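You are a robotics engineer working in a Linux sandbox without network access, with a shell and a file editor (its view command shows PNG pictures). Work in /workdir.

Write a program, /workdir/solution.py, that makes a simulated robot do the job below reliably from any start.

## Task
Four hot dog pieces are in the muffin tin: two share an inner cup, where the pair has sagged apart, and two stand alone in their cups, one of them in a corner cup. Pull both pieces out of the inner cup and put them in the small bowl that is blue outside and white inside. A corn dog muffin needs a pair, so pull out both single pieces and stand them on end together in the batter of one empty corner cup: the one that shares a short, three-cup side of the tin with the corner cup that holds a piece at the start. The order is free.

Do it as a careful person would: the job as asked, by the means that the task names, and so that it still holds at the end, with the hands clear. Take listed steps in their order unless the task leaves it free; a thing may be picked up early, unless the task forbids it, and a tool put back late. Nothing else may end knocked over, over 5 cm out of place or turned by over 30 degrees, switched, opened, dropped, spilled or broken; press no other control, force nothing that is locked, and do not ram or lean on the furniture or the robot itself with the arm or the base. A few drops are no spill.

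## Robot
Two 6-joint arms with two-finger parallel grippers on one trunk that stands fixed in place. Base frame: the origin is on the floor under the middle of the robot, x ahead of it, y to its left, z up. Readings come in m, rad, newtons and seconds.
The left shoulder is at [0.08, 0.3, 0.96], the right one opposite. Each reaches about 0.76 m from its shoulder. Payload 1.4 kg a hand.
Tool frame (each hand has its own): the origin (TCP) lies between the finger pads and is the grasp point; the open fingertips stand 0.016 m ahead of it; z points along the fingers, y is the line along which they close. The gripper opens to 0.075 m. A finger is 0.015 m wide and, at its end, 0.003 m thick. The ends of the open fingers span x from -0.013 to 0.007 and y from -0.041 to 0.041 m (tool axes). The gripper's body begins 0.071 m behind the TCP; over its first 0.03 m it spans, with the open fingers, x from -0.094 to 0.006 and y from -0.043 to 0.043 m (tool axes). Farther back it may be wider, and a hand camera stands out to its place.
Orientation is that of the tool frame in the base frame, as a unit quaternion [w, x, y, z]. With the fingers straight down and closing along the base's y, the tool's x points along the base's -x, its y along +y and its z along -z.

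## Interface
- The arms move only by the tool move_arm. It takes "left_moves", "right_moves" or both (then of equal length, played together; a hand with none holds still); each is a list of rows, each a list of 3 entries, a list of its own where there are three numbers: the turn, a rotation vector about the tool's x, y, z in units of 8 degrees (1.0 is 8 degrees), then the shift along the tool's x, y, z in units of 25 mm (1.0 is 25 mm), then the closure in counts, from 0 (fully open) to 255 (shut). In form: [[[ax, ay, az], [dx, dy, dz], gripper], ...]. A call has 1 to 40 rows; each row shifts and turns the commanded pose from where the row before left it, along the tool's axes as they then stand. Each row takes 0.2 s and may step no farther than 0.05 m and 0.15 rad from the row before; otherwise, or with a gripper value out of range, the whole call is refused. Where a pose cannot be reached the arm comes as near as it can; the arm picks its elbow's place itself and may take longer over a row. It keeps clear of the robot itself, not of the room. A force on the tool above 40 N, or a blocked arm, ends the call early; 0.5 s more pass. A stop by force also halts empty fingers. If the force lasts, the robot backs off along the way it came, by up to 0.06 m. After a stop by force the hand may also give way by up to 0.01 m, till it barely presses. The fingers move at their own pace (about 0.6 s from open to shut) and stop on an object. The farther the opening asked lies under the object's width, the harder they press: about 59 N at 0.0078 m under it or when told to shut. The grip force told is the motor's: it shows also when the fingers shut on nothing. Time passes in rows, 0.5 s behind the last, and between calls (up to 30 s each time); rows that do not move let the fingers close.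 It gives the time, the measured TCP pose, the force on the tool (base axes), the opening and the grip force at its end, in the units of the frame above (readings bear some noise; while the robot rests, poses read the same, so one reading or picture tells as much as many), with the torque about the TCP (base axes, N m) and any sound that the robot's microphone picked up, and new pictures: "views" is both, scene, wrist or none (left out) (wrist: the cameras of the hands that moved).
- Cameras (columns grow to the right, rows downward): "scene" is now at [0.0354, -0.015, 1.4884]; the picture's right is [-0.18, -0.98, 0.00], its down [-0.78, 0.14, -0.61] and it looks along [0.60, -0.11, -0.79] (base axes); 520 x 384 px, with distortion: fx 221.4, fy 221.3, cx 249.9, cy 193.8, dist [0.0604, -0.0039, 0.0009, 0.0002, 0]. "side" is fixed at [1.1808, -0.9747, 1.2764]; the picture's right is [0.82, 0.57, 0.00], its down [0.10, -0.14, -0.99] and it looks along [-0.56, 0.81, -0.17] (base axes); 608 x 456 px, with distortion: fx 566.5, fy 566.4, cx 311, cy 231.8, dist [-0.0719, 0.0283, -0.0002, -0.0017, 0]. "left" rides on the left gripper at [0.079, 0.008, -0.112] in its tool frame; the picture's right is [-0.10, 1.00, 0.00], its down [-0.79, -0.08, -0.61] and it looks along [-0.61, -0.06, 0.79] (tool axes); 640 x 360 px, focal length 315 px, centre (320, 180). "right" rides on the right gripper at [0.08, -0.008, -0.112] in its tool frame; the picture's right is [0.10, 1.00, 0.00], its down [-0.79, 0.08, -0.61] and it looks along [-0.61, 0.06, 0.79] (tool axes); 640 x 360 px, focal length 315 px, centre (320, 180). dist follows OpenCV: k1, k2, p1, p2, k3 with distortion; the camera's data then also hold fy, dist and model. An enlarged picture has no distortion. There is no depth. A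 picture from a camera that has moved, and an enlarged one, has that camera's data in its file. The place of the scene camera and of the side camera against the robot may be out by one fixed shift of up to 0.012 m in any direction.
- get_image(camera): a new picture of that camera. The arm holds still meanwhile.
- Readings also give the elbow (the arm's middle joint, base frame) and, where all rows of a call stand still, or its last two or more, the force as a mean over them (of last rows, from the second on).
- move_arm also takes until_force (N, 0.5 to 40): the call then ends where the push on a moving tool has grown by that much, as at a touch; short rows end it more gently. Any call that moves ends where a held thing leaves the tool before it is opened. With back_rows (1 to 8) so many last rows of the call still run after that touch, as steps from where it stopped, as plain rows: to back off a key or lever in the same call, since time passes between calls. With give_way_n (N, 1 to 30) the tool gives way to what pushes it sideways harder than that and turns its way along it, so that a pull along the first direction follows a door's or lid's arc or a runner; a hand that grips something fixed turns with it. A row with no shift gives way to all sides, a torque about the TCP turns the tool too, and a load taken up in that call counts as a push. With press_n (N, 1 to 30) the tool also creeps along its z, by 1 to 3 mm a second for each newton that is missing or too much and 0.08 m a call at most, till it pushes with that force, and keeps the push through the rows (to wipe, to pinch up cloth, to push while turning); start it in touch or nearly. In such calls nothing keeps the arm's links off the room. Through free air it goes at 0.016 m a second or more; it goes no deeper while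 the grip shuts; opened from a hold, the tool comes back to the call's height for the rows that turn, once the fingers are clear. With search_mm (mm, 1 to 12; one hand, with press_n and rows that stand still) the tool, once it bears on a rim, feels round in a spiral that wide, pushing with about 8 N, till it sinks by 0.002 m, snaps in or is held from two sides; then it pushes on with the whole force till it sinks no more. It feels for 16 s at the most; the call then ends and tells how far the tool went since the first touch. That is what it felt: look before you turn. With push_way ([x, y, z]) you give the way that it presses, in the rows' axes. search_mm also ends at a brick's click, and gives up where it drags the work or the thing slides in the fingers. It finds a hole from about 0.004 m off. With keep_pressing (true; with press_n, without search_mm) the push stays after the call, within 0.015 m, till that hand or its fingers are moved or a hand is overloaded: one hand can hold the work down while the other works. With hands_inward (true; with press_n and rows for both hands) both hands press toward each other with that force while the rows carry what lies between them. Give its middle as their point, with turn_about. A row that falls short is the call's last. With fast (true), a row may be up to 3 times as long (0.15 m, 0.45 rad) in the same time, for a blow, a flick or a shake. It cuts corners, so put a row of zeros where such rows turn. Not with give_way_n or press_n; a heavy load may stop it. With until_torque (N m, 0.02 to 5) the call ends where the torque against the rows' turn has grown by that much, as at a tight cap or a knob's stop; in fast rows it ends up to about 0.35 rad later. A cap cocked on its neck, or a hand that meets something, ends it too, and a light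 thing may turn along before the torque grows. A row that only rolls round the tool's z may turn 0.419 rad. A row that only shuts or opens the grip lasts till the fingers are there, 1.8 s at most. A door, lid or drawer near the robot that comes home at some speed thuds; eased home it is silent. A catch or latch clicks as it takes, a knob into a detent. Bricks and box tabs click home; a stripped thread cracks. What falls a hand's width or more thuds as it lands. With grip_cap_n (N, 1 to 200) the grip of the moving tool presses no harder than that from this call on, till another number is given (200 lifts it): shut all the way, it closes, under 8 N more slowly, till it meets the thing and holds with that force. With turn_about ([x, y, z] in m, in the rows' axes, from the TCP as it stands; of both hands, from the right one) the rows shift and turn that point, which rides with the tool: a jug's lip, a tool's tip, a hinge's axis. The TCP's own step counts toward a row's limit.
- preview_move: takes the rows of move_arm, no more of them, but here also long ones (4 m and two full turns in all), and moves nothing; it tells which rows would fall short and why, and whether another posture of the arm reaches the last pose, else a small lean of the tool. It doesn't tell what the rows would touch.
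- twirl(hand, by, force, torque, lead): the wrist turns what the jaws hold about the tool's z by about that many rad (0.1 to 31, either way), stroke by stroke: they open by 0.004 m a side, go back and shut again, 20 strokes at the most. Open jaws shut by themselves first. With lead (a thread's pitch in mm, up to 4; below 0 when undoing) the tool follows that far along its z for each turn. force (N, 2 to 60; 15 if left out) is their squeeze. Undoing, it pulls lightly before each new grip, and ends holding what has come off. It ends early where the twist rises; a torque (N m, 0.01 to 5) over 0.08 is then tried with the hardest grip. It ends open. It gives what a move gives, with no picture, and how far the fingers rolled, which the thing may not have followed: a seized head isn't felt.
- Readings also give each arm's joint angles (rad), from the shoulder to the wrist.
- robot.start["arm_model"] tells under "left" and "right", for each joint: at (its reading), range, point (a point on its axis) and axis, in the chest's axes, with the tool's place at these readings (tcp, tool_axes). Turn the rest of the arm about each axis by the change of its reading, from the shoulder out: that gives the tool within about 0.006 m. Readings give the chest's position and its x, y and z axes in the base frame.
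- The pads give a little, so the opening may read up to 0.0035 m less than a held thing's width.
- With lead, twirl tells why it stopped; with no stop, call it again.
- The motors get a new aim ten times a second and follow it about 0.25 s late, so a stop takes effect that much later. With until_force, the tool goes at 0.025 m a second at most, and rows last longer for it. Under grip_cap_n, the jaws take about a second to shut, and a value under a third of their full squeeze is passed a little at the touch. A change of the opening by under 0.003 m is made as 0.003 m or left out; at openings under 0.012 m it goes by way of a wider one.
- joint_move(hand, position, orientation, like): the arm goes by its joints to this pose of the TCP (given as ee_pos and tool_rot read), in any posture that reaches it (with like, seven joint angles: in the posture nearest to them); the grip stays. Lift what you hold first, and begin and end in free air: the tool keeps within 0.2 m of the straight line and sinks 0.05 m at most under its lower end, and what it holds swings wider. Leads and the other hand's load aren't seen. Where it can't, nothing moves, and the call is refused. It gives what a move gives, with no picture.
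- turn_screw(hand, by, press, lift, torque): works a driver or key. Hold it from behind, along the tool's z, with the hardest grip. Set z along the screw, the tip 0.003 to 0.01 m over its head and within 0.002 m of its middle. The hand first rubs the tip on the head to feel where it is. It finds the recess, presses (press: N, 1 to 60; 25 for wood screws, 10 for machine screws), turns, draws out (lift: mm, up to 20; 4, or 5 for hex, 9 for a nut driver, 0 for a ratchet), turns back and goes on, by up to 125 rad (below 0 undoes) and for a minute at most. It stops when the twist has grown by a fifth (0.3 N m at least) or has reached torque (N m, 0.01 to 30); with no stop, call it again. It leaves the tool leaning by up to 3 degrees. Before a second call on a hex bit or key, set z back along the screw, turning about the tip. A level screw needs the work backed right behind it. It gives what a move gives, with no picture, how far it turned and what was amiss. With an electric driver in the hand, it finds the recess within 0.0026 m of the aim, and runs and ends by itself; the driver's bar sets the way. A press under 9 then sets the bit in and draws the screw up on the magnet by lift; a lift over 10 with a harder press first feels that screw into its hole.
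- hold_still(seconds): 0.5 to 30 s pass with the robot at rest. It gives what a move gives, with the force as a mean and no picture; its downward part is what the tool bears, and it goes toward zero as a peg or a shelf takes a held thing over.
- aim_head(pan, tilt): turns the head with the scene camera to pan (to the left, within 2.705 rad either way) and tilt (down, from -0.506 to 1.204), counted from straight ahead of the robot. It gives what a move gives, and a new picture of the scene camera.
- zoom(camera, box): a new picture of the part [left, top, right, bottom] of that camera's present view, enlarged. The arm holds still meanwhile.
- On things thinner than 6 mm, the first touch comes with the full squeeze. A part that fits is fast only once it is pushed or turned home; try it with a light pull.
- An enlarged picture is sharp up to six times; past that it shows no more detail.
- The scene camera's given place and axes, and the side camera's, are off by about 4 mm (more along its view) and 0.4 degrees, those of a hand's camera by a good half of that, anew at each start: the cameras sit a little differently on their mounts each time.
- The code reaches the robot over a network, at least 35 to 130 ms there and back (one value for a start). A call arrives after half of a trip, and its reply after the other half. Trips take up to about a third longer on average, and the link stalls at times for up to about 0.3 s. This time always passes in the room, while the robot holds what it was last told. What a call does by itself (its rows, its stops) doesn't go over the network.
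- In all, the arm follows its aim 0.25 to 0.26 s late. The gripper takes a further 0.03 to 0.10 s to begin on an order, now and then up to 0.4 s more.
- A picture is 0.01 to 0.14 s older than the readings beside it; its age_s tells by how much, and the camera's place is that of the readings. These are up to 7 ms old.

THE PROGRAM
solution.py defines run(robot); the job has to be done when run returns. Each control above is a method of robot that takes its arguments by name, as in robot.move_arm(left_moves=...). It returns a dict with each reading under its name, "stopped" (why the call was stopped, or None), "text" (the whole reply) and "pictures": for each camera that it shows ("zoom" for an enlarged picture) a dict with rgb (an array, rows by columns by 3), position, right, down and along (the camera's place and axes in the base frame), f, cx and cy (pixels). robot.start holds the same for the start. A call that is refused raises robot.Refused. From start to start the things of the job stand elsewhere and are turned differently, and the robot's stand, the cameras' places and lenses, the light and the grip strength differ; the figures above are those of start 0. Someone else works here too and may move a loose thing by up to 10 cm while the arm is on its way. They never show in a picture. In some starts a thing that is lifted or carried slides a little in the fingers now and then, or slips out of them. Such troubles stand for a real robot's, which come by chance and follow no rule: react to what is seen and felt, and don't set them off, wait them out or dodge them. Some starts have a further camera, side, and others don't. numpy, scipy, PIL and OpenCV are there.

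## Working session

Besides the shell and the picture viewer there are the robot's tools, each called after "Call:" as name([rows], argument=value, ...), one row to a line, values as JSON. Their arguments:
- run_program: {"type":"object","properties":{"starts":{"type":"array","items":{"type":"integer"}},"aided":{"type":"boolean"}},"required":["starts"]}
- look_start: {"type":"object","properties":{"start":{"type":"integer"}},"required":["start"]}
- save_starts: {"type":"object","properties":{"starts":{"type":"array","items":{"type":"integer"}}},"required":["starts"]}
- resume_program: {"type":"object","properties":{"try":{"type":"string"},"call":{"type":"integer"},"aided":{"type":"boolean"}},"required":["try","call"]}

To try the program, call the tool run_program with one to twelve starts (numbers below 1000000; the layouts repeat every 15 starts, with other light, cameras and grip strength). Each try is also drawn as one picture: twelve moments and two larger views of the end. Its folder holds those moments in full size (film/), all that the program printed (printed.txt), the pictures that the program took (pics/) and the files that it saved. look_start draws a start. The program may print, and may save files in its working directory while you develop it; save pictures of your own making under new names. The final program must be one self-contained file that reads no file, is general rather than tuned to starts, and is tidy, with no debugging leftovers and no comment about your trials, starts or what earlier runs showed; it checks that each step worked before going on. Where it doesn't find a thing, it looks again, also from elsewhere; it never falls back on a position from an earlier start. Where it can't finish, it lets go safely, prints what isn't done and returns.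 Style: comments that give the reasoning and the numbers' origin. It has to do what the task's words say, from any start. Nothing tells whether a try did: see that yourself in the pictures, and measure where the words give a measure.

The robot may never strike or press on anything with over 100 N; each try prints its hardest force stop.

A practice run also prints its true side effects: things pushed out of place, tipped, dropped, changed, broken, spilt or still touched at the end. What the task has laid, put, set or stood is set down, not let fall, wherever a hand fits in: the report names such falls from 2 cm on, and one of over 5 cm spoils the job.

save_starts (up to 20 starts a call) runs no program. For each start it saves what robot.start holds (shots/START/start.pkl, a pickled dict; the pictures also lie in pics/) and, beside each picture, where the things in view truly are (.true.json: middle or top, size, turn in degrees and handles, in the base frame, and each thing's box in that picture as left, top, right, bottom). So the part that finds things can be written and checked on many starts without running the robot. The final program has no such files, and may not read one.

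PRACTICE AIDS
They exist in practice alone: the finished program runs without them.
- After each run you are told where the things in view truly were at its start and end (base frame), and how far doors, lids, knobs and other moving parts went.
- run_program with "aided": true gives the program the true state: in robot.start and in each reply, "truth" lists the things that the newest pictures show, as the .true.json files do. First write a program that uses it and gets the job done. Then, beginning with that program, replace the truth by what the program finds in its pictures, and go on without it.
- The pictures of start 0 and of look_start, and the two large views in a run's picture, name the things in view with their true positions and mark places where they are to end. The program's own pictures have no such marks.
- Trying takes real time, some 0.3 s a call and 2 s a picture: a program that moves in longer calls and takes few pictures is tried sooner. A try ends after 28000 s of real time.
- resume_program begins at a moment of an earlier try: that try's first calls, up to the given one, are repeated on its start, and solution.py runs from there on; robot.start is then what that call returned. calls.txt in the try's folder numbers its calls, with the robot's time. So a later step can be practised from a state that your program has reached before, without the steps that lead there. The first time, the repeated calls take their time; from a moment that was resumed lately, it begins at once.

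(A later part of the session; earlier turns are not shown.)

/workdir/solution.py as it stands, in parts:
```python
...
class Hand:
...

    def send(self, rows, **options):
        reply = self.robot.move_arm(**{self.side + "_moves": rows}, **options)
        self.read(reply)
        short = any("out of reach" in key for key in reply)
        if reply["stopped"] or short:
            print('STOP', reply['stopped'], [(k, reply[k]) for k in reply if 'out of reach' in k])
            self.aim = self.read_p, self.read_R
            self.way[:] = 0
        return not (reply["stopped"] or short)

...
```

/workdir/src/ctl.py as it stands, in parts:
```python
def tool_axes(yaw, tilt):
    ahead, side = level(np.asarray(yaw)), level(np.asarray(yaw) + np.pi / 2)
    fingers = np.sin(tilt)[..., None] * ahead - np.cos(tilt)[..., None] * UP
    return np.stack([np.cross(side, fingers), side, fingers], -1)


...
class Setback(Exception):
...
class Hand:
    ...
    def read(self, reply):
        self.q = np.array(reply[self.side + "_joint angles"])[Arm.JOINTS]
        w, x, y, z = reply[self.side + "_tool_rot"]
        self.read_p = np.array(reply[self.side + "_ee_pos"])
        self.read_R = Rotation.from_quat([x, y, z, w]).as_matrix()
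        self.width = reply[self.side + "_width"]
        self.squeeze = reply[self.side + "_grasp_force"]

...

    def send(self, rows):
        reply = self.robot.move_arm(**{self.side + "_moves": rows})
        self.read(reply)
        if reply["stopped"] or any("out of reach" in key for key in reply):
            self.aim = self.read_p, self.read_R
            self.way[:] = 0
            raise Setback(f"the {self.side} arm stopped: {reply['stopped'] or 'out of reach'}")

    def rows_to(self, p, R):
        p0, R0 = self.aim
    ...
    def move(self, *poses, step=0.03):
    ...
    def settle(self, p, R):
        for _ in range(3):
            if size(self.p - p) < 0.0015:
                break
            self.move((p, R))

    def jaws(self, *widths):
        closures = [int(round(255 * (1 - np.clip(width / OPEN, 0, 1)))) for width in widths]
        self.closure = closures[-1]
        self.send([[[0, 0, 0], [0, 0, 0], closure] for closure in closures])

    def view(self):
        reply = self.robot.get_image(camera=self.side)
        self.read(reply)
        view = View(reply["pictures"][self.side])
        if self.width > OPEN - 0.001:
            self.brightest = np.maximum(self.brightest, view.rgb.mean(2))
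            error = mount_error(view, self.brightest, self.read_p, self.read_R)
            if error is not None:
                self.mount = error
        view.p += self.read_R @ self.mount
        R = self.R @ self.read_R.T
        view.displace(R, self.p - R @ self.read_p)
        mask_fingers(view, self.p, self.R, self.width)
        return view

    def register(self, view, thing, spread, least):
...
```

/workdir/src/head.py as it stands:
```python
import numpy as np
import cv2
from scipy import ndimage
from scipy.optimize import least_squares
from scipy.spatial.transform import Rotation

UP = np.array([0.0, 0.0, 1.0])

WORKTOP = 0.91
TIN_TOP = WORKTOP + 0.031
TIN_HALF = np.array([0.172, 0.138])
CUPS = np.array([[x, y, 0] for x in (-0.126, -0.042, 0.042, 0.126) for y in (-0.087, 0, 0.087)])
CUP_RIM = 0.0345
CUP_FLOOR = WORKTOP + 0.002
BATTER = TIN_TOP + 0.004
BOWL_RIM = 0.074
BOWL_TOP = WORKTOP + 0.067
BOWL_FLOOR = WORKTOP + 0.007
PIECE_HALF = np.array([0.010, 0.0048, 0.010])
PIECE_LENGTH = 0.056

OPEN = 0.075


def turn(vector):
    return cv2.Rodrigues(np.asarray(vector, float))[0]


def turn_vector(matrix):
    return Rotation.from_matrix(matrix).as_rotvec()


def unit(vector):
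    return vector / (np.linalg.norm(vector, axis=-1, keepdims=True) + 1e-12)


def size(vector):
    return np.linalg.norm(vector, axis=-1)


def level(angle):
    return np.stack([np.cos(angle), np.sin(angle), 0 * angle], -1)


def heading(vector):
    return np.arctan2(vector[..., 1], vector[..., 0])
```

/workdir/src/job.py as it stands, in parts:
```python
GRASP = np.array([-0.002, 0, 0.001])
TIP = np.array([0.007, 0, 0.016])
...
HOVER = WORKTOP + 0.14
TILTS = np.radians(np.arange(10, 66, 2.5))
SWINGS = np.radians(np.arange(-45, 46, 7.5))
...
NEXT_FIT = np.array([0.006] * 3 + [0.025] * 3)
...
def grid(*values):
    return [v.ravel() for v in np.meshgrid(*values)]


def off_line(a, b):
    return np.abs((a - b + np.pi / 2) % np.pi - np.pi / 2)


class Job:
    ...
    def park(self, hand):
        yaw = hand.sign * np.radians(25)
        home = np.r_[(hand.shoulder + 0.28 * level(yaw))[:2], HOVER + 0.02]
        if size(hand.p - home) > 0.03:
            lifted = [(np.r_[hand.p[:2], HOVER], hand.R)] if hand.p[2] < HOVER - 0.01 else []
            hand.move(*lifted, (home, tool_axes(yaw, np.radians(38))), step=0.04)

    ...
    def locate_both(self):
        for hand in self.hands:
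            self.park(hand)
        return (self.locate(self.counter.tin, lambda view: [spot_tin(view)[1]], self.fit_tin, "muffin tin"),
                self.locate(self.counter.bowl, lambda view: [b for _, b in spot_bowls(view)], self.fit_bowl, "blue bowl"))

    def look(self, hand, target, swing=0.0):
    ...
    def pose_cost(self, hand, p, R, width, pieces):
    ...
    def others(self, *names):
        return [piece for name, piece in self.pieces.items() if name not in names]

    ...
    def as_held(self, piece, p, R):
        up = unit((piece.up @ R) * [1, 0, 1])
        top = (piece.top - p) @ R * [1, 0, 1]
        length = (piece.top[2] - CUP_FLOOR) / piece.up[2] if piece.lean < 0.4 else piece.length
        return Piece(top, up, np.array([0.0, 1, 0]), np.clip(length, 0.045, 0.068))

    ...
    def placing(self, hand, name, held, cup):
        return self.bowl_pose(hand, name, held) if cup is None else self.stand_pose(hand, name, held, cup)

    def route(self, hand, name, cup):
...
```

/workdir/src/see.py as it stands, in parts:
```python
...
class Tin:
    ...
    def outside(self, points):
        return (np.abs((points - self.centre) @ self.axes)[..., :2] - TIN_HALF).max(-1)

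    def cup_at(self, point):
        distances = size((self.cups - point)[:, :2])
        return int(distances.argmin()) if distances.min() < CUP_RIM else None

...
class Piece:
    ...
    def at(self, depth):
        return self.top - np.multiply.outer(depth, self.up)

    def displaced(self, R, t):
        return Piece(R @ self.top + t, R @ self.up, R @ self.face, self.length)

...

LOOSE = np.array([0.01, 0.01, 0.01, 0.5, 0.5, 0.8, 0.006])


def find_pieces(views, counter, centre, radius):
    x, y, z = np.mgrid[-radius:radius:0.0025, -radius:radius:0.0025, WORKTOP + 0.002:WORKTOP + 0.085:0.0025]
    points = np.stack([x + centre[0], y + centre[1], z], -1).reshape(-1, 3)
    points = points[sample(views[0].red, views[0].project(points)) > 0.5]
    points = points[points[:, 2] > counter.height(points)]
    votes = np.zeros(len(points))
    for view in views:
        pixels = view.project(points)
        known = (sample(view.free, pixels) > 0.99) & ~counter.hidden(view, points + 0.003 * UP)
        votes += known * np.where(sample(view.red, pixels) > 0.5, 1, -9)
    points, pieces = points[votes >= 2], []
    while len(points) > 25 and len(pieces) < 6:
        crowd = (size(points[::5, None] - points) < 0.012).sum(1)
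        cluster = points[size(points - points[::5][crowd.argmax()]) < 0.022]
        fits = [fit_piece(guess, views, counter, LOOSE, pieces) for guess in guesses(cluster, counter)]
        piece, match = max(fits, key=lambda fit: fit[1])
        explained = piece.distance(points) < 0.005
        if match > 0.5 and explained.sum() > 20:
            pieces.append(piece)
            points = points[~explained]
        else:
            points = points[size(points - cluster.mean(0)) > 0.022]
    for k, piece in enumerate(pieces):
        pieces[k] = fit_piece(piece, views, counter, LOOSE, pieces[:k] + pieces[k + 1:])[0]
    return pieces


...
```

```bash
cd /workdir && cat > src/act.py <<'E'

    def survey(self):
        scene, bowl_view = self.locate_both()
        self.bowl_view = bowl_view
        tin = self.counter.tin
        if not self.pieces:
            rows, columns = np.nonzero(scene.red > 0.9)
            rays = scene.rays(np.c_[columns, rows].astype(float))
            spots = scene.p + rays * (TIN_TOP + 0.015 - scene.p[2]) / rays[:, 2:]
            spots = spots[tin.outside(spots) < 0]
        else:
            spots = np.array([piece.middle for piece in self.pieces.values()])
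        target = np.r_[(spots.min(0) + spots.max(0))[:2] / 2 if len(spots) else tin.centre[:2], TIN_TOP + 0.015]
        views = [scene]
        for swing in (0.0, -0.35):
            for hand in self.hands:
                if len(views) < 3:
                    views += self.look(hand, target, swing)
        if len(views) < 3:
            raise Setback("the hands' cameras do not make out the tin")
        self.views = views
        return find_pieces(views, self.counter, tin.centre, 0.22, list(self.pieces.values()))

    def first_survey(self):
        pieces, tin = self.survey(), self.counter.tin
        cups = [tin.cup_at(piece.at(0.035)) for piece in pieces]
        pair = [k for k, cup in enumerate(cups) if cup is not None and cups.count(cup) == 2]
        singles = [k for k, cup in enumerate(cups) if cup is not None and cups.count(cup) == 1]
        corners = [cups[k] for k in singles if cups[k] in (0, 2, 9, 11)]
        if len(pair) != 2 or len(singles) != 2 or len(corners) != 1:
            raise Setback("a pair and two single pieces, one in a corner cup, are not what is seen")
        self.goal = {0: 2, 2: 0, 9: 11, 11: 9}[corners[0]]
        pair.sort(key=lambda k: pieces[k].lean)
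        singles.sort(key=lambda k: pieces[k].top[2])
        self.pair, self.singles = ["upright piece of the pair", "sagging piece of the pair"], ["shorter single piece", "taller single piece"]
        self.pieces = {name: pieces[k] for name, k in zip(self.pair + self.singles, pair + singles)}
        self.in_bowl = []

    def update(self):
        found, names = self.survey(), list(self.pieces)
        distance = np.array([[size(self.pieces[name].at(0.015) - piece.at(0.015)) for piece in found] for name in names]).reshape(len(names), -1)
        rows, columns = linear_sum_assignment(np.sqrt(distance))
        for row, column in zip(rows, columns):
            self.pieces[names[row]] = found[column]
        self.unseen = [name for row, name in enumerate(names) if row not in rows]

    def close_on(self, hand, thickness):
        hand.jaws(*np.arange(hand.width - 0.005, thickness + 0.004, -0.005), thickness + 0.004)
        for ask in thickness - np.array([0.0008, 0.0012, 0.0018, 0.0026]):
            if hand.squeeze < 3.5:
                hand.jaws(thickness + 0.004)
                hand.jaws(ask, ask)
        if hand.squeeze < 3.5:
            raise Setback("the fingers met nothing")

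    def hover(self, hand, p, R, thing, height):
        hand.move((np.r_[p[:2], height], R))
        view = hand.view()
        if not hand.register(view, thing, NEXT_FIT if thing is self.counter.tin else BOWL_FIT, 0.45):
            raise Setback("things are not where they were")
        return view

    def descend(self, hand, p, R):
        hand.move((p + 0.035 * UP, R))
        hand.move((p + 0.012 * UP, R), step=0.008)
        hand.move((p, R), step=0.004)
        hand.settle(p, R)

    def pick(self, hand, name, p, R, width):
        piece = self.pieces[name]
        view = self.hover(hand, p - 0.03 * level(heading(R[:, 2])), R, self.counter.tin, HOVER - 0.01)
        seen, match = fit_piece(piece, [view], self.counter, CLOSE, self.others(name))
        if match < 0.4 or size(seen.top - piece.top) > 0.008:
            raise Setback(f"the {name} is not where it was")
        p = p + (seen.at(0.01) - piece.at(0.01)) * [1, 1, 0]
        hand.jaws(width)
        self.descend(hand, p, R)
        self.close_on(hand, 0.0088)
        held = self.as_held(seen, hand.p, hand.R)
        hand.move((p + 0.035 * UP, R), step=0.006)
        hand.move((np.r_[p[:2], HOVER], R), step=0.015)
        return held

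    def check_held(self, hand, view, held, name):
        seen, match = fit_piece(held.displaced(hand.R, hand.p), [view], self.counter, IN_HAND, self.others(name))
        if hand.squeeze < 2 and match < 0.3:
            raise Setback(f"the {name} is not in the fingers")
        return seen.displaced(hand.R.T, -hand.R.T @ hand.p) if match > 0.5 else held

    def put(self, hand, name, held, cup):
        cost, p, R = self.placing(hand, name, held, cup)
        if not np.isfinite(cost):
            raise Setback(f"the {hand.side} hand cannot set the {name} down there")
        view = self.hover(hand, p - 0.04 * level(heading(R[:, 2])), R, self.counter.bowl if cup is None else self.counter.tin, HOVER)
        held = self.check_held(hand, view, held, name)
        again = self.placing(hand, name, held, cup)
        if np.isfinite(again[0]):
            _, p, R = again
        hand.move((np.r_[p[:2], HOVER], R))
        self.descend(hand, p, R)
        placed = held.displaced(hand.R, hand.p)
        hand.jaws(0.025 if cup is None else 0.015)
        if cup is None:
            del self.pieces[name]
            self.in_bowl.append(placed.foot)
        else:
            self.pieces[name] = placed
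        hand.move((p + 0.03 * UP, R), step=0.006)
        hand.move((np.r_[p[:2], HOVER], R))
        hand.jaws(OPEN)

    def transfer(self, name):
        cup = self.goal if name in self.singles else None
        here = self.counter.tin.cup_at(self.pieces[name].at(0.035))
        plans = [(*self.route(hand, name, cup), hand, cup) for hand in self.hands]
        if min(plan[0] for plan in plans) > 3 and cup is None and here != self.goal:
            plans += [(cost + 3, *rest, hand, self.goal) for hand in self.hands for cost, *rest in [self.route(hand, name, self.goal)]]
        cost, p, R, width, hand, cup = min(plans, key=lambda plan: plan[0])
        if not np.isfinite(cost):
            raise Setback(f"neither hand reaches the {name}")
        self.put(hand, name, self.pick(hand, name, p, R, width), cup)

    def press_together(self):
        a, b = (self.pieces[name] for name in self.singles)
        middle = (a.at(0.012) + b.at(0.012)) / 2
        plans = []
        for hand in self.hands:
            yaw, tilt = grid(heading(middle - hand.shoulder) + SWINGS, TILTS)
            R = tool_axes(yaw, tilt)
            p = middle - R @ GRASP
            p[:, 2] = TIN_TOP + 0.0025 - (R @ TIP)[:, 2]
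            cost = self.pose_cost(hand, p, R, 0.055, []) + (off_line(yaw + np.pi / 2, heading(a.face + b.face * np.sign(a.face @ b.face))) / 0.2) ** 2 + ((tilt - 0.6) / 0.5) ** 2
            plans.append((cost.min(), p[cost.argmin()], R[cost.argmin()], hand))
        cost, p, R, hand = min(plans, key=lambda plan: plan[0])
        self.hover(hand, p - 0.03 * level(heading(R[:, 2])), R, self.counter.tin, HOVER - 0.01)
        hand.jaws(0.055)
        self.descend(hand, p, R)
        hand.jaws(*np.arange(0.05, 0.021, -0.004), 0.019, 0.019)
        hand.jaws(0.03)
        for name, piece in zip(self.singles, (a, b)):
            offset = (piece.top - hand.p) @ hand.R[:, 1]
            self.pieces[name] = Piece(piece.top + hand.R[:, 1] * (0.005 * np.sign(offset) - offset), UP, hand.R[:, 1], piece.length)
        hand.move((p + 0.03 * UP, R), step=0.006)
        hand.move((np.r_[p[:2], HOVER], R))
        hand.jaws(OPEN)

    def stands(self, name):
        piece = self.pieces[name]
        return self.counter.tin.cup_at(piece.at(0.035)) == self.goal and piece.lean < 0.4

    def prepare(self):
        for hand in self.hands:
            hand.move((hand.p - [0.02, 0, 0], hand.R), (np.r_[hand.p[0] - 0.02, hand.p[1], max(hand.p[2], WORKTOP + 0.08)], hand.R))
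            self.park(hand)
            hand.view()

    def do(self):
        self.prepare()
        self.first_survey()
        for _ in range(10):
            todo = [name for name in self.pieces if name in self.pair or not self.stands(name)]
            if not todo:
                break
            self.transfer(todo[0])
            self.update()
        self.press_together()
        self.update()


CLOSE = np.array([0.003, 0.003, 0.002, 0.05, 0.05, 0.1, 0.001])
IN_HAND = np.array([0.001, 0.001, 0.001, 0.04, 0.07, 0.05, 0.005])
BOWL_FIT = np.array([0.008] * 3 + [0.015] * 3)


def run(robot):
    try:
        Job(robot).do()
    except Setback as setback:
        print("Not done:", setback)
E
python3 - <<'E'
s=open('/workdir/src/head.py').read()
s=s.replace("from scipy.optimize import least_squares","from scipy.optimize import least_squares, linear_sum_assignment")
open('/workdir/src/head.py','w').write(s)
s=open('/workdir/src/see.py').read()
s=s.replace("def find_pieces(views, counter, centre, radius):","def find_pieces(views, counter, centre, radius, expected=()):")
s=s.replace("""    points, pieces = points[votes >= 2], []
""","""    points, pieces = points[votes >= 2], list(expected)
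    matches = [0] * len(pieces)
    for k in 2 * list(range(len(pieces))):
        pieces[k], matches[k] = fit_piece(pieces[k], views, counter, NEAR, pieces[:k] + pieces[k + 1:])
    pieces = [piece for piece, match in zip(pieces, matches) if match > 0.6]
    for piece in pieces:
        points = points[piece.distance(points) > 0.005]
    sure = len(pieces)
""")
s=s.replace("""    for k, piece in enumerate(pieces):
        pieces[k] = fit_piece(piece, views, counter, LOOSE, pieces[:k] + pieces[k + 1:])[0]""","""    for k in range(sure, len(pieces)):
        pieces[k] = fit_piece(pieces[k], views, counter, LOOSE, pieces[:k] + pieces[k + 1:])[0]""")
s=s.replace("LOOSE = np.array([0.01, 0.01, 0.01, 0.5, 0.5, 0.8, 0.006])","LOOSE = np.array([0.01, 0.01, 0.01, 0.5, 0.5, 0.8, 0.006])\nNEAR = np.array([0.005, 0.005, 0.005, 0.2, 0.2, 0.3, 0.004])")
open('/workdir/src/see.py','w').write(s)
E
cat > src/dbg.py <<'E'


# ---- dev only ----
import time as _time, pickle as _pickle, traceback as _tb
np.set_printoptions(suppress=True, precision=3, linewidth=220)
_S = dict(tin=None, last={}, n=0, log=[], t=0)
def _ang(R): return '%.0f/%.0f' % (np.degrees(heading(R[:, 1])) - 90, np.degrees(np.arccos(-R[2, 2])))
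def _rel(J, x): return ((x - J.counter.tin.centre * [1, 1, 0]) * 1e3).round(1)
def _pc(J, p): return '%s up%s f%.0f L%.0f' % (_rel(J, p.top), p.up.round(2), np.degrees(heading(p.face)) % 180, p.length * 1e3)
class _Proxy:
    def __init__(s, r): s._r = r; s.start = r.start; s.Refused = r.Refused; s._see(r.start)
    def _see(s, rep):
        for o in rep.get('truth') or []:
            if o['name'] == 'muffin tin': _S['tin'] = np.array(o['centre']) * [1, 1, 0]
        for o in rep.get('truth') or []:
            if o['name'] in ('hot dog piece', 'muffin tin', 'cereal bowl') and _S['tin'] is not None:
                k = o['name'][:3] + ({.058: 'A', .049: 'B', .055: 'C', .063: 'D'}.get(round(max(o['size']), 3), str(o['size'])) if o['name'][0] == 'h' else '')
                c = np.array(o['centre']) - (_S['tin'] if k != 'muf' else 0); v = np.r_[c * 1e3, o.get('tilt', 0) / 2]
                if k not in _S['last'] or np.abs(_S['last'][k] - v).max() > 1.6:
                    _S['last'][k] = v; print('      >', k, (c * 1e3).round(), 'yaw', o.get('yaw'), 'tilt', o.get('tilt'), o.get('foot_top_z'))
    def __getattr__(s, n):
        f = getattr(s._r, n)
        def g(**k):
            rep = f(**k); _S['n'] += 1; _S['t'] = rep.get('t', _S['t']); s._see(rep)
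            if rep.get('stopped'): print('   !! call', _S['n'], rep['stopped'])
            for key in rep:
                if 'reach' in key or 'sound' in key or 'heard' in key: print('   !! call', _S['n'], key, rep[key])
            _S['rep'] = rep
            return rep
        return g
def _wrap(cls, name, after=None, before=None):
    f = getattr(cls, name)
    def g(self, *a, **k):
        if before: before(self, *a, **k)
        r = f(self, *a, **k)
        if after: after(self, r, *a, **k)
        return r
    setattr(cls, name, g)
_fr = fit_rims
def fit_rims(view, thing, pivot, spread, seed=0):
    r = _fr(view, thing, pivot, spread, seed); (R, t), q = r
    _S['fit'] = 'q%.2f d%s r%s' % (q, ((R @ pivot + t - pivot) * 1e3).round(1), np.degrees(turn_vector(R)).round(1))
    if q < .55: print('    low', type(thing).__name__, 'call', _S['n'], _S['fit'])
    return r
_fp = fit_piece
def fit_piece(*a, **k):
    r = _fp(*a, **k); _S['pf'] = r; return r
_wrap(Hand, 'register', lambda s, r, v, th, *a: print('   reg', s.side, type(th).__name__, r, _S['fit'], 'shift', (s.shift * 1e3).round(1), 'mnt', (s.mount * 1e3).round(1), _ang(s.R)))
_wrap(Hand, 'settle', lambda s, r, p, R: print('   at#%d' % _S['n'], s.side, p.round(4), _ang(R), 'err', ((s.p - p) * 1e3).round(1), np.degrees(turn_vector(s.R @ R.T)).round(1), 'q4 %.2f' % s.q[2], 'F', _S['rep'][s.side + '_contact_force']))
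_wrap(Job, 'close_on', lambda s, r, h, t: print('   grip w %.4f F %.1f' % (h.width, h.squeeze)))
def _sv(s, r, *a, **k):
    print(' survey #%d t=%.0f' % (_S['n'], _S['t']), s.counter.tin.centre[:2], '%.1f' % np.degrees(s.counter.tin.yaw), s.counter.bowl.centre[:2])
    for p in r: print('     ', _pc(s, p))
_wrap(Job, 'survey', _sv)
_wrap(Job, 'pick', before=lambda s, h, n, p, R, *a: print('PICK #%d' % _S['n'], h.side, n, _rel(s, p), _ang(R), a), after=lambda s, r, h, *a: (print('   lifted w %.4f F %.1f' % (h.width, h.squeeze), 'match %.2f' % _S['pf'][1], _pc(s, _S['pf'][0])), _S['tin'] is not None and s.robot.get_image(camera=h.side)))
_wrap(Job, 'put', before=lambda s, h, n, held, cup: print('PUT #%d' % _S['n'], h.side, n, cup))
_wrap(Job, 'check_held', lambda s, r, h, v, held, n: print('   held F %.1f match %.2f' % (h.squeeze, _S['pf'][1]), 'foot', (held.foot * 1e3).round(1), '->', (r.foot * 1e3).round(1), 'world mid', _rel(s, h.p + h.R @ r.middle), 'lean %.0f' % np.degrees(r.displaced(h.R, h.p).lean)))
_wrap(Job, 'press_together', before=lambda s: print('PRESS #%d' % _S['n']))
_wrap(Job, 'descend', lambda s, r, h, *a: _S['tin'] is not None and s.robot.get_image(camera=h.side))
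_run = run
def run(robot):
    t0 = _time.process_time()
    try: _run(_Proxy(robot))
    except Exception: _tb.print_exc(file=__import__('sys').stdout)
    print('END calls', _S['n'], 't', _S['t'], 'cpu %.0f' % (_time.process_time() - t0))
E
cat > build.sh <<'E'
#!/bin/sh
cd /workdir; cat src/head.py src/see.py src/ctl.py src/job.py src/act.py > solution.py
[ "$1" = final ] || cat src/dbg.py >> solution.py
python3 -c "import solution"
E
chmod +x build.sh; ./build.sh
```

```text
(no output)
```

Call:
run_program(starts=[0], aided=true)

```text
start 0: the program ran to its end; ended at 4 s after 3 calls; force stops 0; side effects: none; picture: runs/008_start0/film.png
truly, at the start (base frame, m): hot dog piece middle [0.699, 0.159, 0.943], turned 8.0 degrees; cereal bowl middle [0.604, -0.172, 0.944], turned -117.0 degrees; hot dog piece middle [0.689, 0.123, 0.942], turned 174.0 degrees; hot dog piece middle [0.618, 0.249, 0.941], turned 0.0 degrees; near row first muffin cup top [0.609, 0.063, 0.912], turned 0.0 degrees; hot dog piece middle [0.702, 0.251, 0.945], turned -14.0 degrees; muffin tin middle [0.735, 0.15, 0.925], turned 0.0 degrees
truly, at the end (base frame, m): hot dog piece middle [0.699, 0.159, 0.943], turned 8.0 degrees; cereal bowl middle [0.604, -0.172, 0.944], turned -117.0 degrees; hot dog piece middle [0.689, 0.123, 0.942], turned 174.0 degrees; hot dog piece middle [0.618, 0.249, 0.941], turned 0.0 degrees; near row first muffin cup top [0.609, 0.063, 0.912], turned 0.0 degrees; hot dog piece middle [0.702, 0.251, 0.945], turned -14.0 degrees
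      > hotA [-36.   9. 943.] yaw 8.0 tilt 6 [0.913, 0.973]
      > cer [-131. -322.  944.] yaw -117.0 tilt 0 [0.91, 0.978]
      > hotB [-46. -27. 942.] yaw 174.0 tilt 45 [0.92, 0.963]
      > hotC [-117.   99.  941.] yaw 0.0 tilt 5 [0.913, 0.968]
      > hotD [-33. 101. 945.] yaw -14.0 tilt 10 [0.913, 0.978]
      > muf [735. 150. 925.] yaw 0.0 tilt 0 [0.91, 0.941]
Traceback (most recent call last):
  File "solution.py", line 1038, in run
    try: _run(_Proxy(robot))
         ~~~~^^^^^^^^^^^^^^^
  File "solution.py", line 973, in run
    Job(robot).do()
    ~~~~~~~~~~~~~^^
  File "solution.py", line 954, in do
    self.prepare()
    ~~~~~~~~~~~~^^
  File "solution.py", line 951, in prepare
    hand.view()
    ~~~~~~~~~^^
  File "solution.py", line 570, in view
    self.read(reply)
    ~~~~~~~~~^^^^^^^
  File "solution.py", line 497, in read
    self.q = np.array(reply[self.side + "_joint angles"])[Arm.JOINTS]
                      ~~~~~^^^^^^^^^^^^^^^^^^^^^^^^^^^^^
KeyError: 'left_joint angles'
END calls 3 t 4.0 cpu 0
```

```bash
cd /workdir && python3 - <<'E'
s=open('/workdir/src/ctl.py').read()
s=s.replace("""    def send(self, rows):
        reply = self.robot.move_arm(**{self.side + "_moves": rows})""","""    def send(self, rows, **options):
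        reply = self.robot.move_arm(**{self.side + "_moves": rows}, **options)""")
s=s.replace("""or 'out of reach'}")
""","""or 'out of reach'}")
        return reply
""")
s=s.replace("""        reply = self.robot.get_image(camera=self.side)
        self.read(reply)
""","""        reply = self.send([[[0, 0, 0], [0, 0, 0], self.closure]], views="wrist")
""")
open('/workdir/src/ctl.py','w').write(s)
E
./build.sh
```

```text
(no output)
```

Call:
run_program(starts=[0], aided=true)

```text
start 0: the program ran to its end; ended at 101 s after 64 calls; force stops 0; side effects: dog is still touched; picture: runs/009_start0/film.png
truly, at the start (base frame, m): hot dog piece middle [0.699, 0.159, 0.943], turned 8.0 degrees; cereal bowl middle [0.604, -0.172, 0.944], turned -117.0 degrees; hot dog piece middle [0.689, 0.123, 0.942], turned 174.0 degrees; hot dog piece middle [0.618, 0.249, 0.941], turned 0.0 degrees; near row first muffin cup top [0.609, 0.063, 0.912], turned 0.0 degrees; hot dog piece middle [0.702, 0.251, 0.945], turned -14.0 degrees; muffin tin middle [0.735, 0.15, 0.925], turned 0.0 degrees
truly, at the end (base frame, m): hot dog piece middle [0.609, 0.061, 0.944], turned -7.0 degrees; cereal bowl middle [0.604, -0.172, 0.944], turned -117.0 degrees; hot dog piece middle [0.689, 0.123, 0.942], turned 174.0 degrees; hot dog piece middle [0.618, 0.249, 0.941], turned 0.0 degrees; near row first muffin cup top [0.609, 0.063, 0.912], turned 0.0 degrees; hot dog piece middle [0.702, 0.251, 0.945], turned -14.0 degrees; muffin tin middle [0.735, 0.15, 0.925], turned 0.0 degrees
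 0.98] f77 L56
      [-38.6   4.9 970.5] up[-0.1  -0.1   0.99] f94 L56
      [-48.9 -42.6 960.3] up[-0.14 -0.68  0.72] f94 L56
PICK #16 left upright piece of the pair [-39.4   8.1 963.5] -5/52 (0.03269184006593102,)
   reg left Tin True q0.66 d[-0.8 -1.   2.4] r[-1.  -0.4  0.4] shift [ 6.   9.3 -2. ] mnt [ 2.1 -0.8 -2.8] -6/52
   at#25 left [0.702 0.164 0.964] -5/52 err [0.7 2.1 1.2] [ 0.1 -0.1  0.2] q4 0.74 F [-6.4, 1.8, -4.1]
      > hotA [-37.   7. 943.] yaw -3.0 tilt 4 [0.914, 0.973]
   grip w 0.0086 F 8.3
      > hotA [-37.   7. 981.] yaw -3.0 tilt 5 [0.951, 1.011]
      > hotA [ -36.    5. 1021.] yaw -4.0 tilt 9 [0.991, 1.052]
   lifted w 0.0086 F 8.3 match 0.87 [-38.2   5.7 971.1] up[-0.11 -0.11  0.99] f97 L56
PUT #32 left upright piece of the pair 0
      > hotA [-167.  -91. 1027.] yaw 1.0 tilt 2 [0.998, 1.056]
   reg left Tin True q0.57 d[ 2.9  0.5 -1.2] r[-0.6  0.2  0.3] shift [ 3.1  8.8 -0.8] mnt [ 2.1 -0.8 -2.8] -1/47
   held F 8.2 match 0.93 foot [38.7  0.  37.7] -> [38.  -0.7 37.2] world mid [-169.1  -89.3 1025.6] lean 0
      > hotA [-123.  -88. 1033.] yaw 1.0 tilt 3 [1.004, 1.063]
      > hotA [-124.  -87.  965.] yaw 2.0 tilt 3 [0.936, 0.995]
      > hotA [-124.  -88.  955.] yaw 2.0 tilt 2 [0.926, 0.984]
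      > hotA [-125.  -88.  943.] yaw 1.0 tilt 2 [0.914, 0.973]
   at#38 left [0.614 0.069 0.965] -0/47 err [-0.5 -0.2  0.7] [ 0.   0.  -0.2] q4 0.92 F [2.4, -1.2, 1.4]
   reg left Tin True q0.75 d[-2.4  0.5 -1.4] r[ 1.  -0.8 -1. ] shift [5.5 8.4 0.6] mnt [ 2.2 -0.6 -3. ] -39/39
   reg right Tin True q0.58 d[-0.5  1.2  2.2] r[ 0.1  0.  -0.5] shift [ 6.2  1.  -5. ] mnt [-3.7 -1.   3.7] 46/50
 survey #52 t=84 [0.741 0.155] -0.1 [ 0.612 -0.169]
      [-124.9  -89.1  973.4] up[0.02 0.02 1.  ] f85 L59
      [-48.6 -42.5 960.1] up[-0.17 -0.67  0.73] f93 L56
      [-117.8   99.5  966.9] up[-0.16  0.04  0.99] f89 L56
      [-35.1 103.9 974.1] up[-0.2   0.11  0.97] f72 L56
PICK #52 left upright piece of the pair [-127.3  -89.5  966.7] -8/45 (0.029873390324263022,)
   reg left Tin True q0.64 d[-0.3  0.1  1.7] r[-1.3  0.1  0.3] shift [ 5.9  8.3 -1.1] mnt [ 2.6 -0.8 -3.1] -8/44
   at#60 left [0.614 0.067 0.967] -8/45 err [-0.2 -0.8 -1. ] [0.2 0.1 0. ] q4 0.92 F [4.9, -2.3, 1.4]
   !! call 64 stopped in row 2 (left hand): the held thing left the tool; the commanded pose is now the measured one
Not done: the left arm stopped: stopped in row 2 (left hand): the held thing left the tool; the commanded pose is now the measured one
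END calls 64 t 101.4 cpu 15
```

```bash
cd /workdir; tail -8 runs/009_start0/calls.txt; head -c 1500 runs/009_start0/printed.txt | tail -c 900; python3 - <<'E'
s=open('/workdir/src/dbg.py').read()
s=s.replace("def _sv(","_wrap(Hand, 'jaws', lambda s, r, *w: w[-1] < .024 and print('     jaws #%d %.4f -> %.4f F %.1f' % (_S['n'], w[-1], s.width, s.squeeze)))\ndef _sv(")
open('/workdir/src/dbg.py','w').write(s)
E
./build.sh
```

```text
57 94.4 s move_arm
58 95.4 s move_arm
59 96.1 s move_arm
60 96.9 s move_arm
61 97.0 s get_image
62 99.0 s move_arm
63 99.8 s move_arm
64 101.4 s move_arm
ey #16 t=28 [0.741 0.155] -0.0 [ 0.611 -0.169]
      [-117.7   99.6  966.7] up[-0.11  0.11  0.99] f89 L56
      [-35.9 102.9 974.5] up[-0.18  0.12  0.98] f77 L56
      [-38.6   4.9 970.5] up[-0.1  -0.1   0.99] f94 L56
      [-48.9 -42.6 960.3] up[-0.14 -0.68  0.72] f94 L56
PICK #16 left upright piece of the pair [-39.4   8.1 963.5] -5/52 (0.03269184006593102,)
   reg left Tin True q0.66 d[-0.8 -1.   2.4] r[-1.  -0.4  0.4] shift [ 6.   9.3 -2. ] mnt [ 2.1 -0.8 -2.8] -6/52
   at#25 left [0.702 0.164 0.964] -5/52 err [0.7 2.1 1.2] [ 0.1 -0.1  0.2] q4 0.74 F [-6.4, 1.8, -4.1]
      > hotA [-37.   7. 943.] yaw -3.0 tilt 4 [0.914, 0.973]
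   grip w 0.0086 F 8.3
      > hotA [-37.   7. 981.] yaw -3.0 tilt 5 [0.951, 1.011]
      > hotA [ -36.    5. 1021.] yaw -4.0 tilt 9 [0.991, 1.052]
   lifted w 0.0086 F 8.3 match 0.87 [-38.2   5.7 971.1] up[-0.11 -0.11  0.99] f97 L56
PUT #32 left upright piece
```

```bash
cd /workdir
python3 - <<'E'
s=open('/workdir/src/act.py').read()
a=s.index("    def close_on");b=s.index("    def hover")
s=s[:a]+'''    def close_on(self, hand, thickness):
        for under in (0.0018, 0.003):
            with suppress(Setback):
                hand.jaws(*np.arange(hand.width - 0.005, thickness + 0.005, -0.005), thickness + 0.005)
                hand.jaws(thickness - under)
            if hand.squeeze > 3:
                return
        raise Setback("the fingers met nothing")

'''+s[b:]
open('/workdir/src/act.py','w').write(s)
s=open('/workdir/src/ctl.py').read()
s=s.replace("for closure in closures])","for closure in closures], grip_cap_n=6)")
open('/workdir/src/ctl.py','w').write(s)
s=open('/workdir/src/head.py').read()
s="from contextlib import suppress\n\n"+s
open('/workdir/src/head.py','w').write(s)
E
./build.sh
```

```text
(no output)
```

Call:
run_program(starts=[0,3,6,12], aided=true)

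```text
start 0: the program ran to its end; ended at 51 s after 29 calls; force stops 0; side effects: dog is still touched; picture: runs/010_start0/film.png
truly, at the start (base frame, m): hot dog piece middle [0.699, 0.159, 0.943], turned 8.0 degrees; cereal bowl middle [0.604, -0.172, 0.944], turned -117.0 degrees; hot dog piece middle [0.689, 0.123, 0.942], turned 174.0 degrees; hot dog piece middle [0.618, 0.249, 0.941], turned 0.0 degrees; near row first muffin cup top [0.609, 0.063, 0.912], turned 0.0 degrees; hot dog piece middle [0.702, 0.251, 0.945], turned -14.0 degrees; muffin tin middle [0.735, 0.15, 0.925], turned 0.0 degrees
truly, at the end (base frame, m): hot dog piece middle [0.699, 0.158, 0.943], turned -4.0 degrees; cereal bowl middle [0.604, -0.172, 0.944], turned -117.0 degrees; hot dog piece middle [0.689, 0.123, 0.942], turned 174.0 degrees; hot dog piece middle [0.618, 0.249, 0.941], turned 0.0 degrees; near row first muffin cup top [0.609, 0.063, 0.912], turned 0.0 degrees; hot dog piece middle [0.702, 0.251, 0.945], turned -14.0 degrees; muffin tin middle [0.735, 0.15, 0.925], turned 0.0 degrees
      > hotA [-36.   9. 943.] yaw 8.0 tilt 6 [0.913, 0.973]
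      > cer [-131. -322.  944.] yaw -117.0 tilt 0 [0.91, 0.978]
      > hotB [-46. -27. 942.] yaw 174.0 tilt 45 [0.92, 0.963]
      > hotC [-117.   99.  941.] yaw 0.0 tilt 5 [0.913, 0.968]
      > hotD [-33. 101. 945.] yaw -14.0 tilt 10 [0.913, 0.978]
      > muf [735. 150. 925.] yaw 0.0 tilt 0 [0.91, 0.941]
   reg left Tin True q0.73 d[-5.2 -8.4 -0.7] r[ 0.3 -1.7 -1. ] shift [5.  8.5 0.5] mnt [ 2.3 -0.9 -2.5] -44/44
   reg right Tin True q0.58 d[-5.4 -1.7  1.8] r[-1.2 -5.3  2.7] shift [ 5.3  1.5 -2.3] mnt [-4.  -1.1  3.8] 47/48
 survey #16 t=28 [0.741 0.155] -0.0 [ 0.611 -0.168]
      [-117.9   99.6  966.9] up[-0.11  0.1   0.99] f89 L56
      [-35.9 103.  974.7] up[-0.17  0.12  0.98] f77 L56
      [-38.6   5.1 970.6] up[-0.11 -0.09  0.99] f93 L56
      [-49.4 -42.5 960.6] up[-0.18 -0.66  0.73] f94 L56
PICK #16 left upright piece of the pair [-39.3   8.2 963.6] -5/52 (0.0327707235397376,)
   reg left Tin True q0.65 d[-2.5 -0.9  3.7] r[-1.  -0.3  0.6] shift [ 7.5  9.4 -3.2] mnt [ 2.2 -0.8 -3.4] -5/52
   at#25 left [0.702 0.164 0.964] -5/52 err [1.8 2.3 0.9] [-0.1 -0.4  0.2] q4 0.75 F [6.8, -2.0, 2.9]
     jaws #27 0.0138 -> 0.0148 F 0.0
      > hotA [-37.   7. 944.] yaw -2.0 tilt 4 [0.914, 0.973]
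     jaws #28 0.0070 -> 0.0068 F 50.2
   grip w 0.0068 F 50.2
   !! call 29 stopped in row 1 (left hand): the held thing left the tool; the commanded pose is now the measured one
Not done: the left arm stopped: stopped in row 1 (left hand): the held thing left the tool; the commanded pose is now the measured one
END calls 29 t 50.9 cpu 9

start 3: the program ran to its end; ended at 50 s after 30 calls; force stops 0; side effects: dog is still touched; picture: runs/010_start3/film.png
truly, at the start (base frame, m): hot dog piece middle [0.588, 0.059, 0.943], turned 8.0 degrees; cereal bowl middle [0.464, -0.208, 0.944], turned -2.0 degrees; hot dog piece middle [0.578, 0.023, 0.942], turned 174.0 degrees; hot dog piece middle [0.507, 0.149, 0.941], turned 0.0 degrees; near row first muffin cup top [0.498, -0.037, 0.912], turned 0.0 degrees; hot dog piece middle [0.591, 0.151, 0.945], turned -14.0 degrees; muffin tin middle [0.624, 0.05, 0.925], turned 0.0 degrees
truly, at the end (base frame, m): hot dog piece middle [0.588, 0.059, 0.943], turned 5.0 degrees; cereal bowl middle [0.464, -0.208, 0.944], turned -2.0 degrees; hot dog piece middle [0.578, 0.023, 0.942], turned 174.0 degrees; hot dog piece middle [0.507, 0.149, 0.941], turned 0.0 degrees; near row first muffin cup top [0.498, -0.037, 0.912], turned 0.0 degrees; hot dog piece middle [0.591, 0.151, 0.945], turned -14.0 degrees; muffin tin middle [0.624, 0.05, 0.925], turned 0.0 degrees
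      > hotA [-36.   9. 943.] yaw 8.0 tilt 6 [0.913, 0.973]
      > cer [-160. -258.  944.] yaw -2.0 tilt 0 [0.91, 0.978]
      > hotB [-46. -27. 942.] yaw 174.0 tilt 45 [0.92, 0.963]
      > hotC [-117.   99.  941.] yaw 0.0 tilt 5 [0.913, 0.968]
      > hotD [-33. 101. 945.] yaw -14.0 tilt 10 [0.913, 0.978]
      > muf [624.  50. 925.] yaw 0.0 tilt 0 [0.91, 0.941]
    low Bowl call 10 q0.26 d[12.5  0.9  1. ] r[0. 0. 0.]
   reg left Tin True q0.79 d[-1.9  4.2 -0.6] r[ 0.9 -2.6 -1.8] shift [ 2.1 -4.2  0.6] mnt [ 5.6  2.5 -1.8] -48/34
   reg right Tin True q0.61 d[-2.6  4.5 -9.6] r[-0.7  2.3 -1.1] shift [ 2.3 -4.5  9.7] mnt [ 4.4  2.4 -2.5] 52/42
 survey #17 t=26 [0.629 0.042] 0.1 [ 0.469 -0.217]
      [-36.4 102.7 974.3] up[-0.2   0.1   0.97] f75 L56
      [-117.8   99.2  967.2] up[-0.11  0.03  0.99] f87 L56
      [-38.6   4.4 971.2] up[-0.17 -0.11  0.98] f94 L56
      [-48.1 -42.4 960.2] up[-0.25 -0.58  0.78] f97 L56
PICK #17 left upright piece of the pair [-39.2   7.4 964.5] 4/45 (0.03437069137438206,)
   reg left Tin True q0.67 d[-5.7 -0.8  6.2] r[-1.6 -1.4  0.5] shift [ 7.7 -3.2 -5.8] mnt [ 5.2  2.9 -1.1] 3/44
   at#26 left [0.589 0.05  0.965] 4/45 err [ 0.6  0.6 -1.6] [-0.   0.1  0. ] q4 1.00 F [-0.4, 0.3, -1.2]
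     jaws #28 0.0138 -> 0.0150 F 0.1
     jaws #29 0.0070 -> 0.0073 F 51.1
   grip w 0.0073 F 51.1
   !! call 30 stopped in row 1 (left hand): the held thing left the tool; the commanded pose is now the measured one
Not done: the left arm stopped: stopped in row 1 (left hand): the held thing left the tool; the commanded pose is now the measured one
END calls 30 t 50.2 cpu 10

start 6: the program ran to its end; ended at 175 s after 99 calls; force stops 0; side effects: dog is still touched; picture: runs/010_start6/film.png
truly, at the start (base frame, m): hot dog piece middle [0.589, 0.109, 0.943], turned 8.0 degrees; cereal bowl middle [0.655, -0.218, 0.944], turned 15.0 degrees; hot dog piece middle [0.579, 0.073, 0.942], turned 174.0 degrees; hot dog piece middle [0.508, 0.199, 0.941], turned 0.0 degrees; near row first muffin cup top [0.499, 0.013, 0.912], turned 0.0 degrees; hot dog piece middle [0.592, 0.201, 0.945], turned -14.0 degrees; muffin tin middle [0.625, 0.1, 0.925], turned 0.0 degrees
truly, at the end (base frame, m): hot dog piece middle [0.643, -0.208, 0.947], turned 58.0 degrees; cereal bowl middle [0.655, -0.218, 0.944], turned 15.0 degrees; hot dog piece middle [0.569, 0.081, 0.94], turned 160.0 degrees; hot dog piece middle [0.508, 0.199, 0.941], turned 0.0 degrees; near row first muffin cup top [0.499, 0.013, 0.912], turned 0.0 degrees; hot dog piece middle [0.592, 0.201, 0.945], turned -14.0 degrees; muffin tin middle [0.625, 0.1, 0.925], turned 0.0 degrees
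66 d[-0.3 -0.2 -0.5] r[ 1.3  0.3 -0. ] shift [  4.8 -11.5  -2.1] mnt [-0.2 -5.5 -0.2] 4/36
   at#58 right [0.501 0.005 0.967] 4/35 err [-1.2 -1.1 -1.5] [-0.3  0.3  0.1] q4 0.93 F [-0.9, 0.0, -1.6]
     jaws #60 0.0138 -> 0.0149 F 0.2
     jaws #61 0.0070 -> 0.0087 F 5.1
   grip w 0.0087 F 5.1
      > hotA [-121.  -85.  986.] yaw 4.0 tilt 5 [0.956, 1.015]
      > hotA [-120.  -83. 1032.] yaw 5.0 tilt 2 [1.002, 1.061]
   lifted w 0.0087 F 4.4 match 0.86 [-123.3  -90.5  973.1] up[ 0.18 -0.07  0.98] f89 L60
PUT #64 right upright piece of the pair None
      > hotA [ -11. -350. 1037.] yaw 22.0 tilt 21 [1.006, 1.068]
   reg right Bowl True q0.96 d[ 1.  -3.3  1.8] r[-1.  -0.1 -0. ] shift [ 3.8 -8.2 -3.9] mnt [-0.2 -5.5 -0.2] 22/61
   held F 4.2 match 0.86 foot [32.3  0.  40.9] -> [29.1 -0.4 39.3] world mid [ -11.  -351.4 1034. ] lean 17
      > hotA [  12. -314. 1038.] yaw 52.0 tilt 16 [1.007, 1.068]
      > hotA [  13. -314.  980.] yaw 52.0 tilt 13 [0.95, 1.011]
      > hotA [  12. -314.  960.] yaw 52.0 tilt 13 [0.93, 0.991]
      > hotA [  12. -314.  949.] yaw 52.0 tilt 13 [0.919, 0.98]
      > hotA [  14. -314.  950.] yaw 52.0 tilt 13 [0.92, 0.981]
   at#71 right [ 0.638 -0.231  0.967] 52/55 err [ 0.4  0.3 -0.4] [-0.2  0.  -0. ] q4 1.03 F [-5.5, 0.5, -2.1]
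      > hotA [  16. -306.  947.] yaw 58.0 tilt 6 [0.918, 0.977]
      > hotA [  18. -308.  947.] yaw 58.0 tilt 0 [0.918, 0.976]
   reg left Tin True q0.80 d[-0.1  0.3 -1. ] r[ 0.1 -0.1  0.3] shift [ 5.5 -5.2 -1.8] mnt [-1.1  2.2  4.8] -50/30
   reg right Tin True q0.71 d[-0.4  2.8 -0.4] r[ 0.5 -0.3 -0.1] shift [  4.2 -11.   -3.4] mnt [ 0.4 -4.6 -0.8] 45/40
 survey #85 t=148 [0.629 0.093] -0.1 [ 0.66  -0.228]
      [-48.3 -42.1 959.9] up[-0.15 -0.66  0.74] f97 L56
      [-117.9   99.6  967.6] up[-0.11  0.06  0.99] f90 L56
      [-37.2 103.2 974.5] up[-0.23  0.11  0.97] f78 L56
PICK #85 right sagging piece of the pair [-55.  -23.5 959.1] 26/50 (0.0722029473349256,)
   reg right Tin True q0.60 d[-1.8 -1.3  1.3] r[ 0.7 -0.1  0.1] shift [ 6.  -9.7 -4.8] mnt [-0.2 -5.1 -1. ] 27/50
   at#94 right [0.574 0.07  0.959] 26/50 err [-0.2  1.4  1. ] [ 0.2 -0.1  0.3] q4 0.87 F [6.8, 4.7, 1.5]
      > hotB [-54. -20. 942.] yaw 158.0 tilt 43 [0.917, 0.967]
     jaws #96 0.0138 -> 0.0139 F 0.0
      > hotB [-57. -18. 940.] yaw 160.0 tilt 51 [0.917, 0.964]
     jaws #97 0.0070 -> 0.0065 F 0.2
     jaws #98 0.0138 -> 0.0136 F 0.0
     jaws #99 0.0058 -> 0.0053 F 0.2
Not done: the fingers met nothing
END calls 99 t 174.5 cpu 26

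start 12: the program ran to its end; ended at 299 s after 179 calls; force stops 0; side effects: none; picture: runs/010_start12/film.png
truly, at the start (base frame, m): hot dog piece middle [0.634, -0.088, 0.943], turned 8.0 degrees; cereal bowl middle [0.627, -0.399, 0.944], turned 121.0 degrees; hot dog piece middle [0.624, -0.124, 0.942], turned 174.0 degrees; hot dog piece middle [0.553, 0.002, 0.941], turned 0.0 degrees; near row first muffin cup top [0.544, -0.184, 0.912], turned 0.0 degrees; hot dog piece middle [0.637, 0.004, 0.945], turned -14.0 degrees; muffin tin middle [0.67, -0.097, 0.925], turned 0.0 degrees
truly, at the end (base frame, m): hot dog piece middle [0.621, -0.414, 0.947], turned -6.0 degrees; cereal bowl middle [0.627, -0.399, 0.944], turned 121.0 degrees; hot dog piece middle [0.615, -0.399, 0.923], turned 110.0 degrees; hot dog piece middle [0.544, -0.179, 0.943], turned -1.0 degrees; near row first muffin cup top [0.544, -0.183, 0.912], turned 0.0 degrees; hot dog piece middle [0.543, -0.191, 0.947], turned -1.0 degrees
  jaws #133 0.0138 -> 0.0143 F 0.2
      > hotD [-32.  99. 945.] yaw 15.0 tilt 5 [0.913, 0.977]
     jaws #134 0.0070 -> 0.0077 F 28.2
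   grip w 0.0077 F 28.2
      > hotD [-34.  99. 981.] yaw 15.0 tilt 5 [0.949, 1.014]
      > hotD [ -33.   99. 1026.] yaw 15.0 tilt 9 [0.994, 1.059]
   lifted w 0.0077 F 27.9 match 0.87 [-34.9 103.2 975.5] up[-0.17  0.11  0.98] f77 L56
      > hotD [ -33.  100. 1029.] yaw 15.0 tilt 10 [0.996, 1.061]
PUT #137 right taller single piece 0
      > hotD [-167.  -96. 1030.] yaw 0.0 tilt 3 [0.998, 1.062]
   reg right Tin True q0.57 d[ 3.2 -0.5 -1.7] r[-0.5  0.4 -0.6] shift [-4.4 -0.7  8.1] mnt [-2.5  3.3  3. ] -1/48
   held F 27.6 match 0.87 foot [43.6  0.  41.5] -> [43.6 -0.1 41.8] world mid [-168.   -95.9 1027.6] lean 1
      > hotD [-129.  -99. 1026.] yaw -1.0 tilt 4 [0.994, 1.058]
      > hotD [-125. -101.  985.] yaw -1.0 tilt 4 [0.953, 1.017]
      > hotD [-126. -101.  960.] yaw -1.0 tilt 4 [0.928, 0.992]
      > hotD [-126. -102.  949.] yaw -1.0 tilt 4 [0.917, 0.981]
      > hotD [-126. -101.  947.] yaw -1.0 tilt 4 [0.915, 0.979]
   at#144 right [ 0.541 -0.198  0.973] -2/47 err [-0.7  0.1  0. ] [-0.1 -0.1  0.1] q4 1.63 F [-4.6, -2.0, -0.7]
     jaws #146 0.0150 -> 0.0146 F 0.1
   reg left Tin True q0.71 d[2.9 1.9 0.7] r[-0.  -0.2 -0.1] shift [-6.7 -4.8  4.6] mnt [-1.8 -0.4  0.5] -50/45
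   reg right Tin True q0.69 d[-2.4  2.6  2. ] r[1.7 1.8 0.6] shift [-2.  -3.4  6.2] mnt [-3.4  2.6  3.2] 50/29
 survey #158 t=258 [ 0.669 -0.1  ] -0.3 [ 0.627 -0.405]
      [-124.4  -79.3  970.1] up[ 0.1  -0.04  0.99] f95 L58
      [-126.4 -101.4  979. ] up[0.03 0.03 1.  ] f91 L65
PRESS #158
   reg right Tin True q0.68 d[-0.1 -0.7 -0.8] r[-2.   0.1 -0.5] shift [-1.9 -2.7  7. ] mnt [-2.1  3.2  2.8] 6/35
   at#164 right [ 0.541 -0.19   0.961] 5/35 err [1.  0.4 0. ] [ 0.1 -0.2  0.1] q4 1.35 F [5.4, 1.2, 1.9]
      > hotC [-126.  -85.  943.] yaw 5.0 tilt 6 [0.915, 0.971]
      > hotD [-127.  -94.  947.] yaw 6.0 tilt 6 [0.915, 0.98]
     jaws #166 0.0190 -> 0.0185 F 0.1
      > hotC [-126.  -83.  943.] yaw -1.0 tilt 7 [0.915, 0.971]
   reg left Tin True q0.68 d[-0.  -0.6  0.2] r[0.  0.  0.1] shift [-6.7 -4.2  4.4] mnt [-1.9 -0.3  0.9] -50/45
   reg right Tin True q0.70 d[-0.5  1.4  1.1] r[1.3 1.3 0.2] shift [-1.4 -4.1  6. ] mnt [-3.1  2.6  3.1] 50/30
 survey #179 t=299 [ 0.669 -0.1  ] -0.3 [ 0.627 -0.405]
      [-126.5  -86.3  970.7] up[-0.   -0.06  1.  ] f110 L58
      [-124.4  -95.9  978. ] up[0.11 0.04 0.99] f88 L65
END calls 179 t 299.1 cpu 36
```

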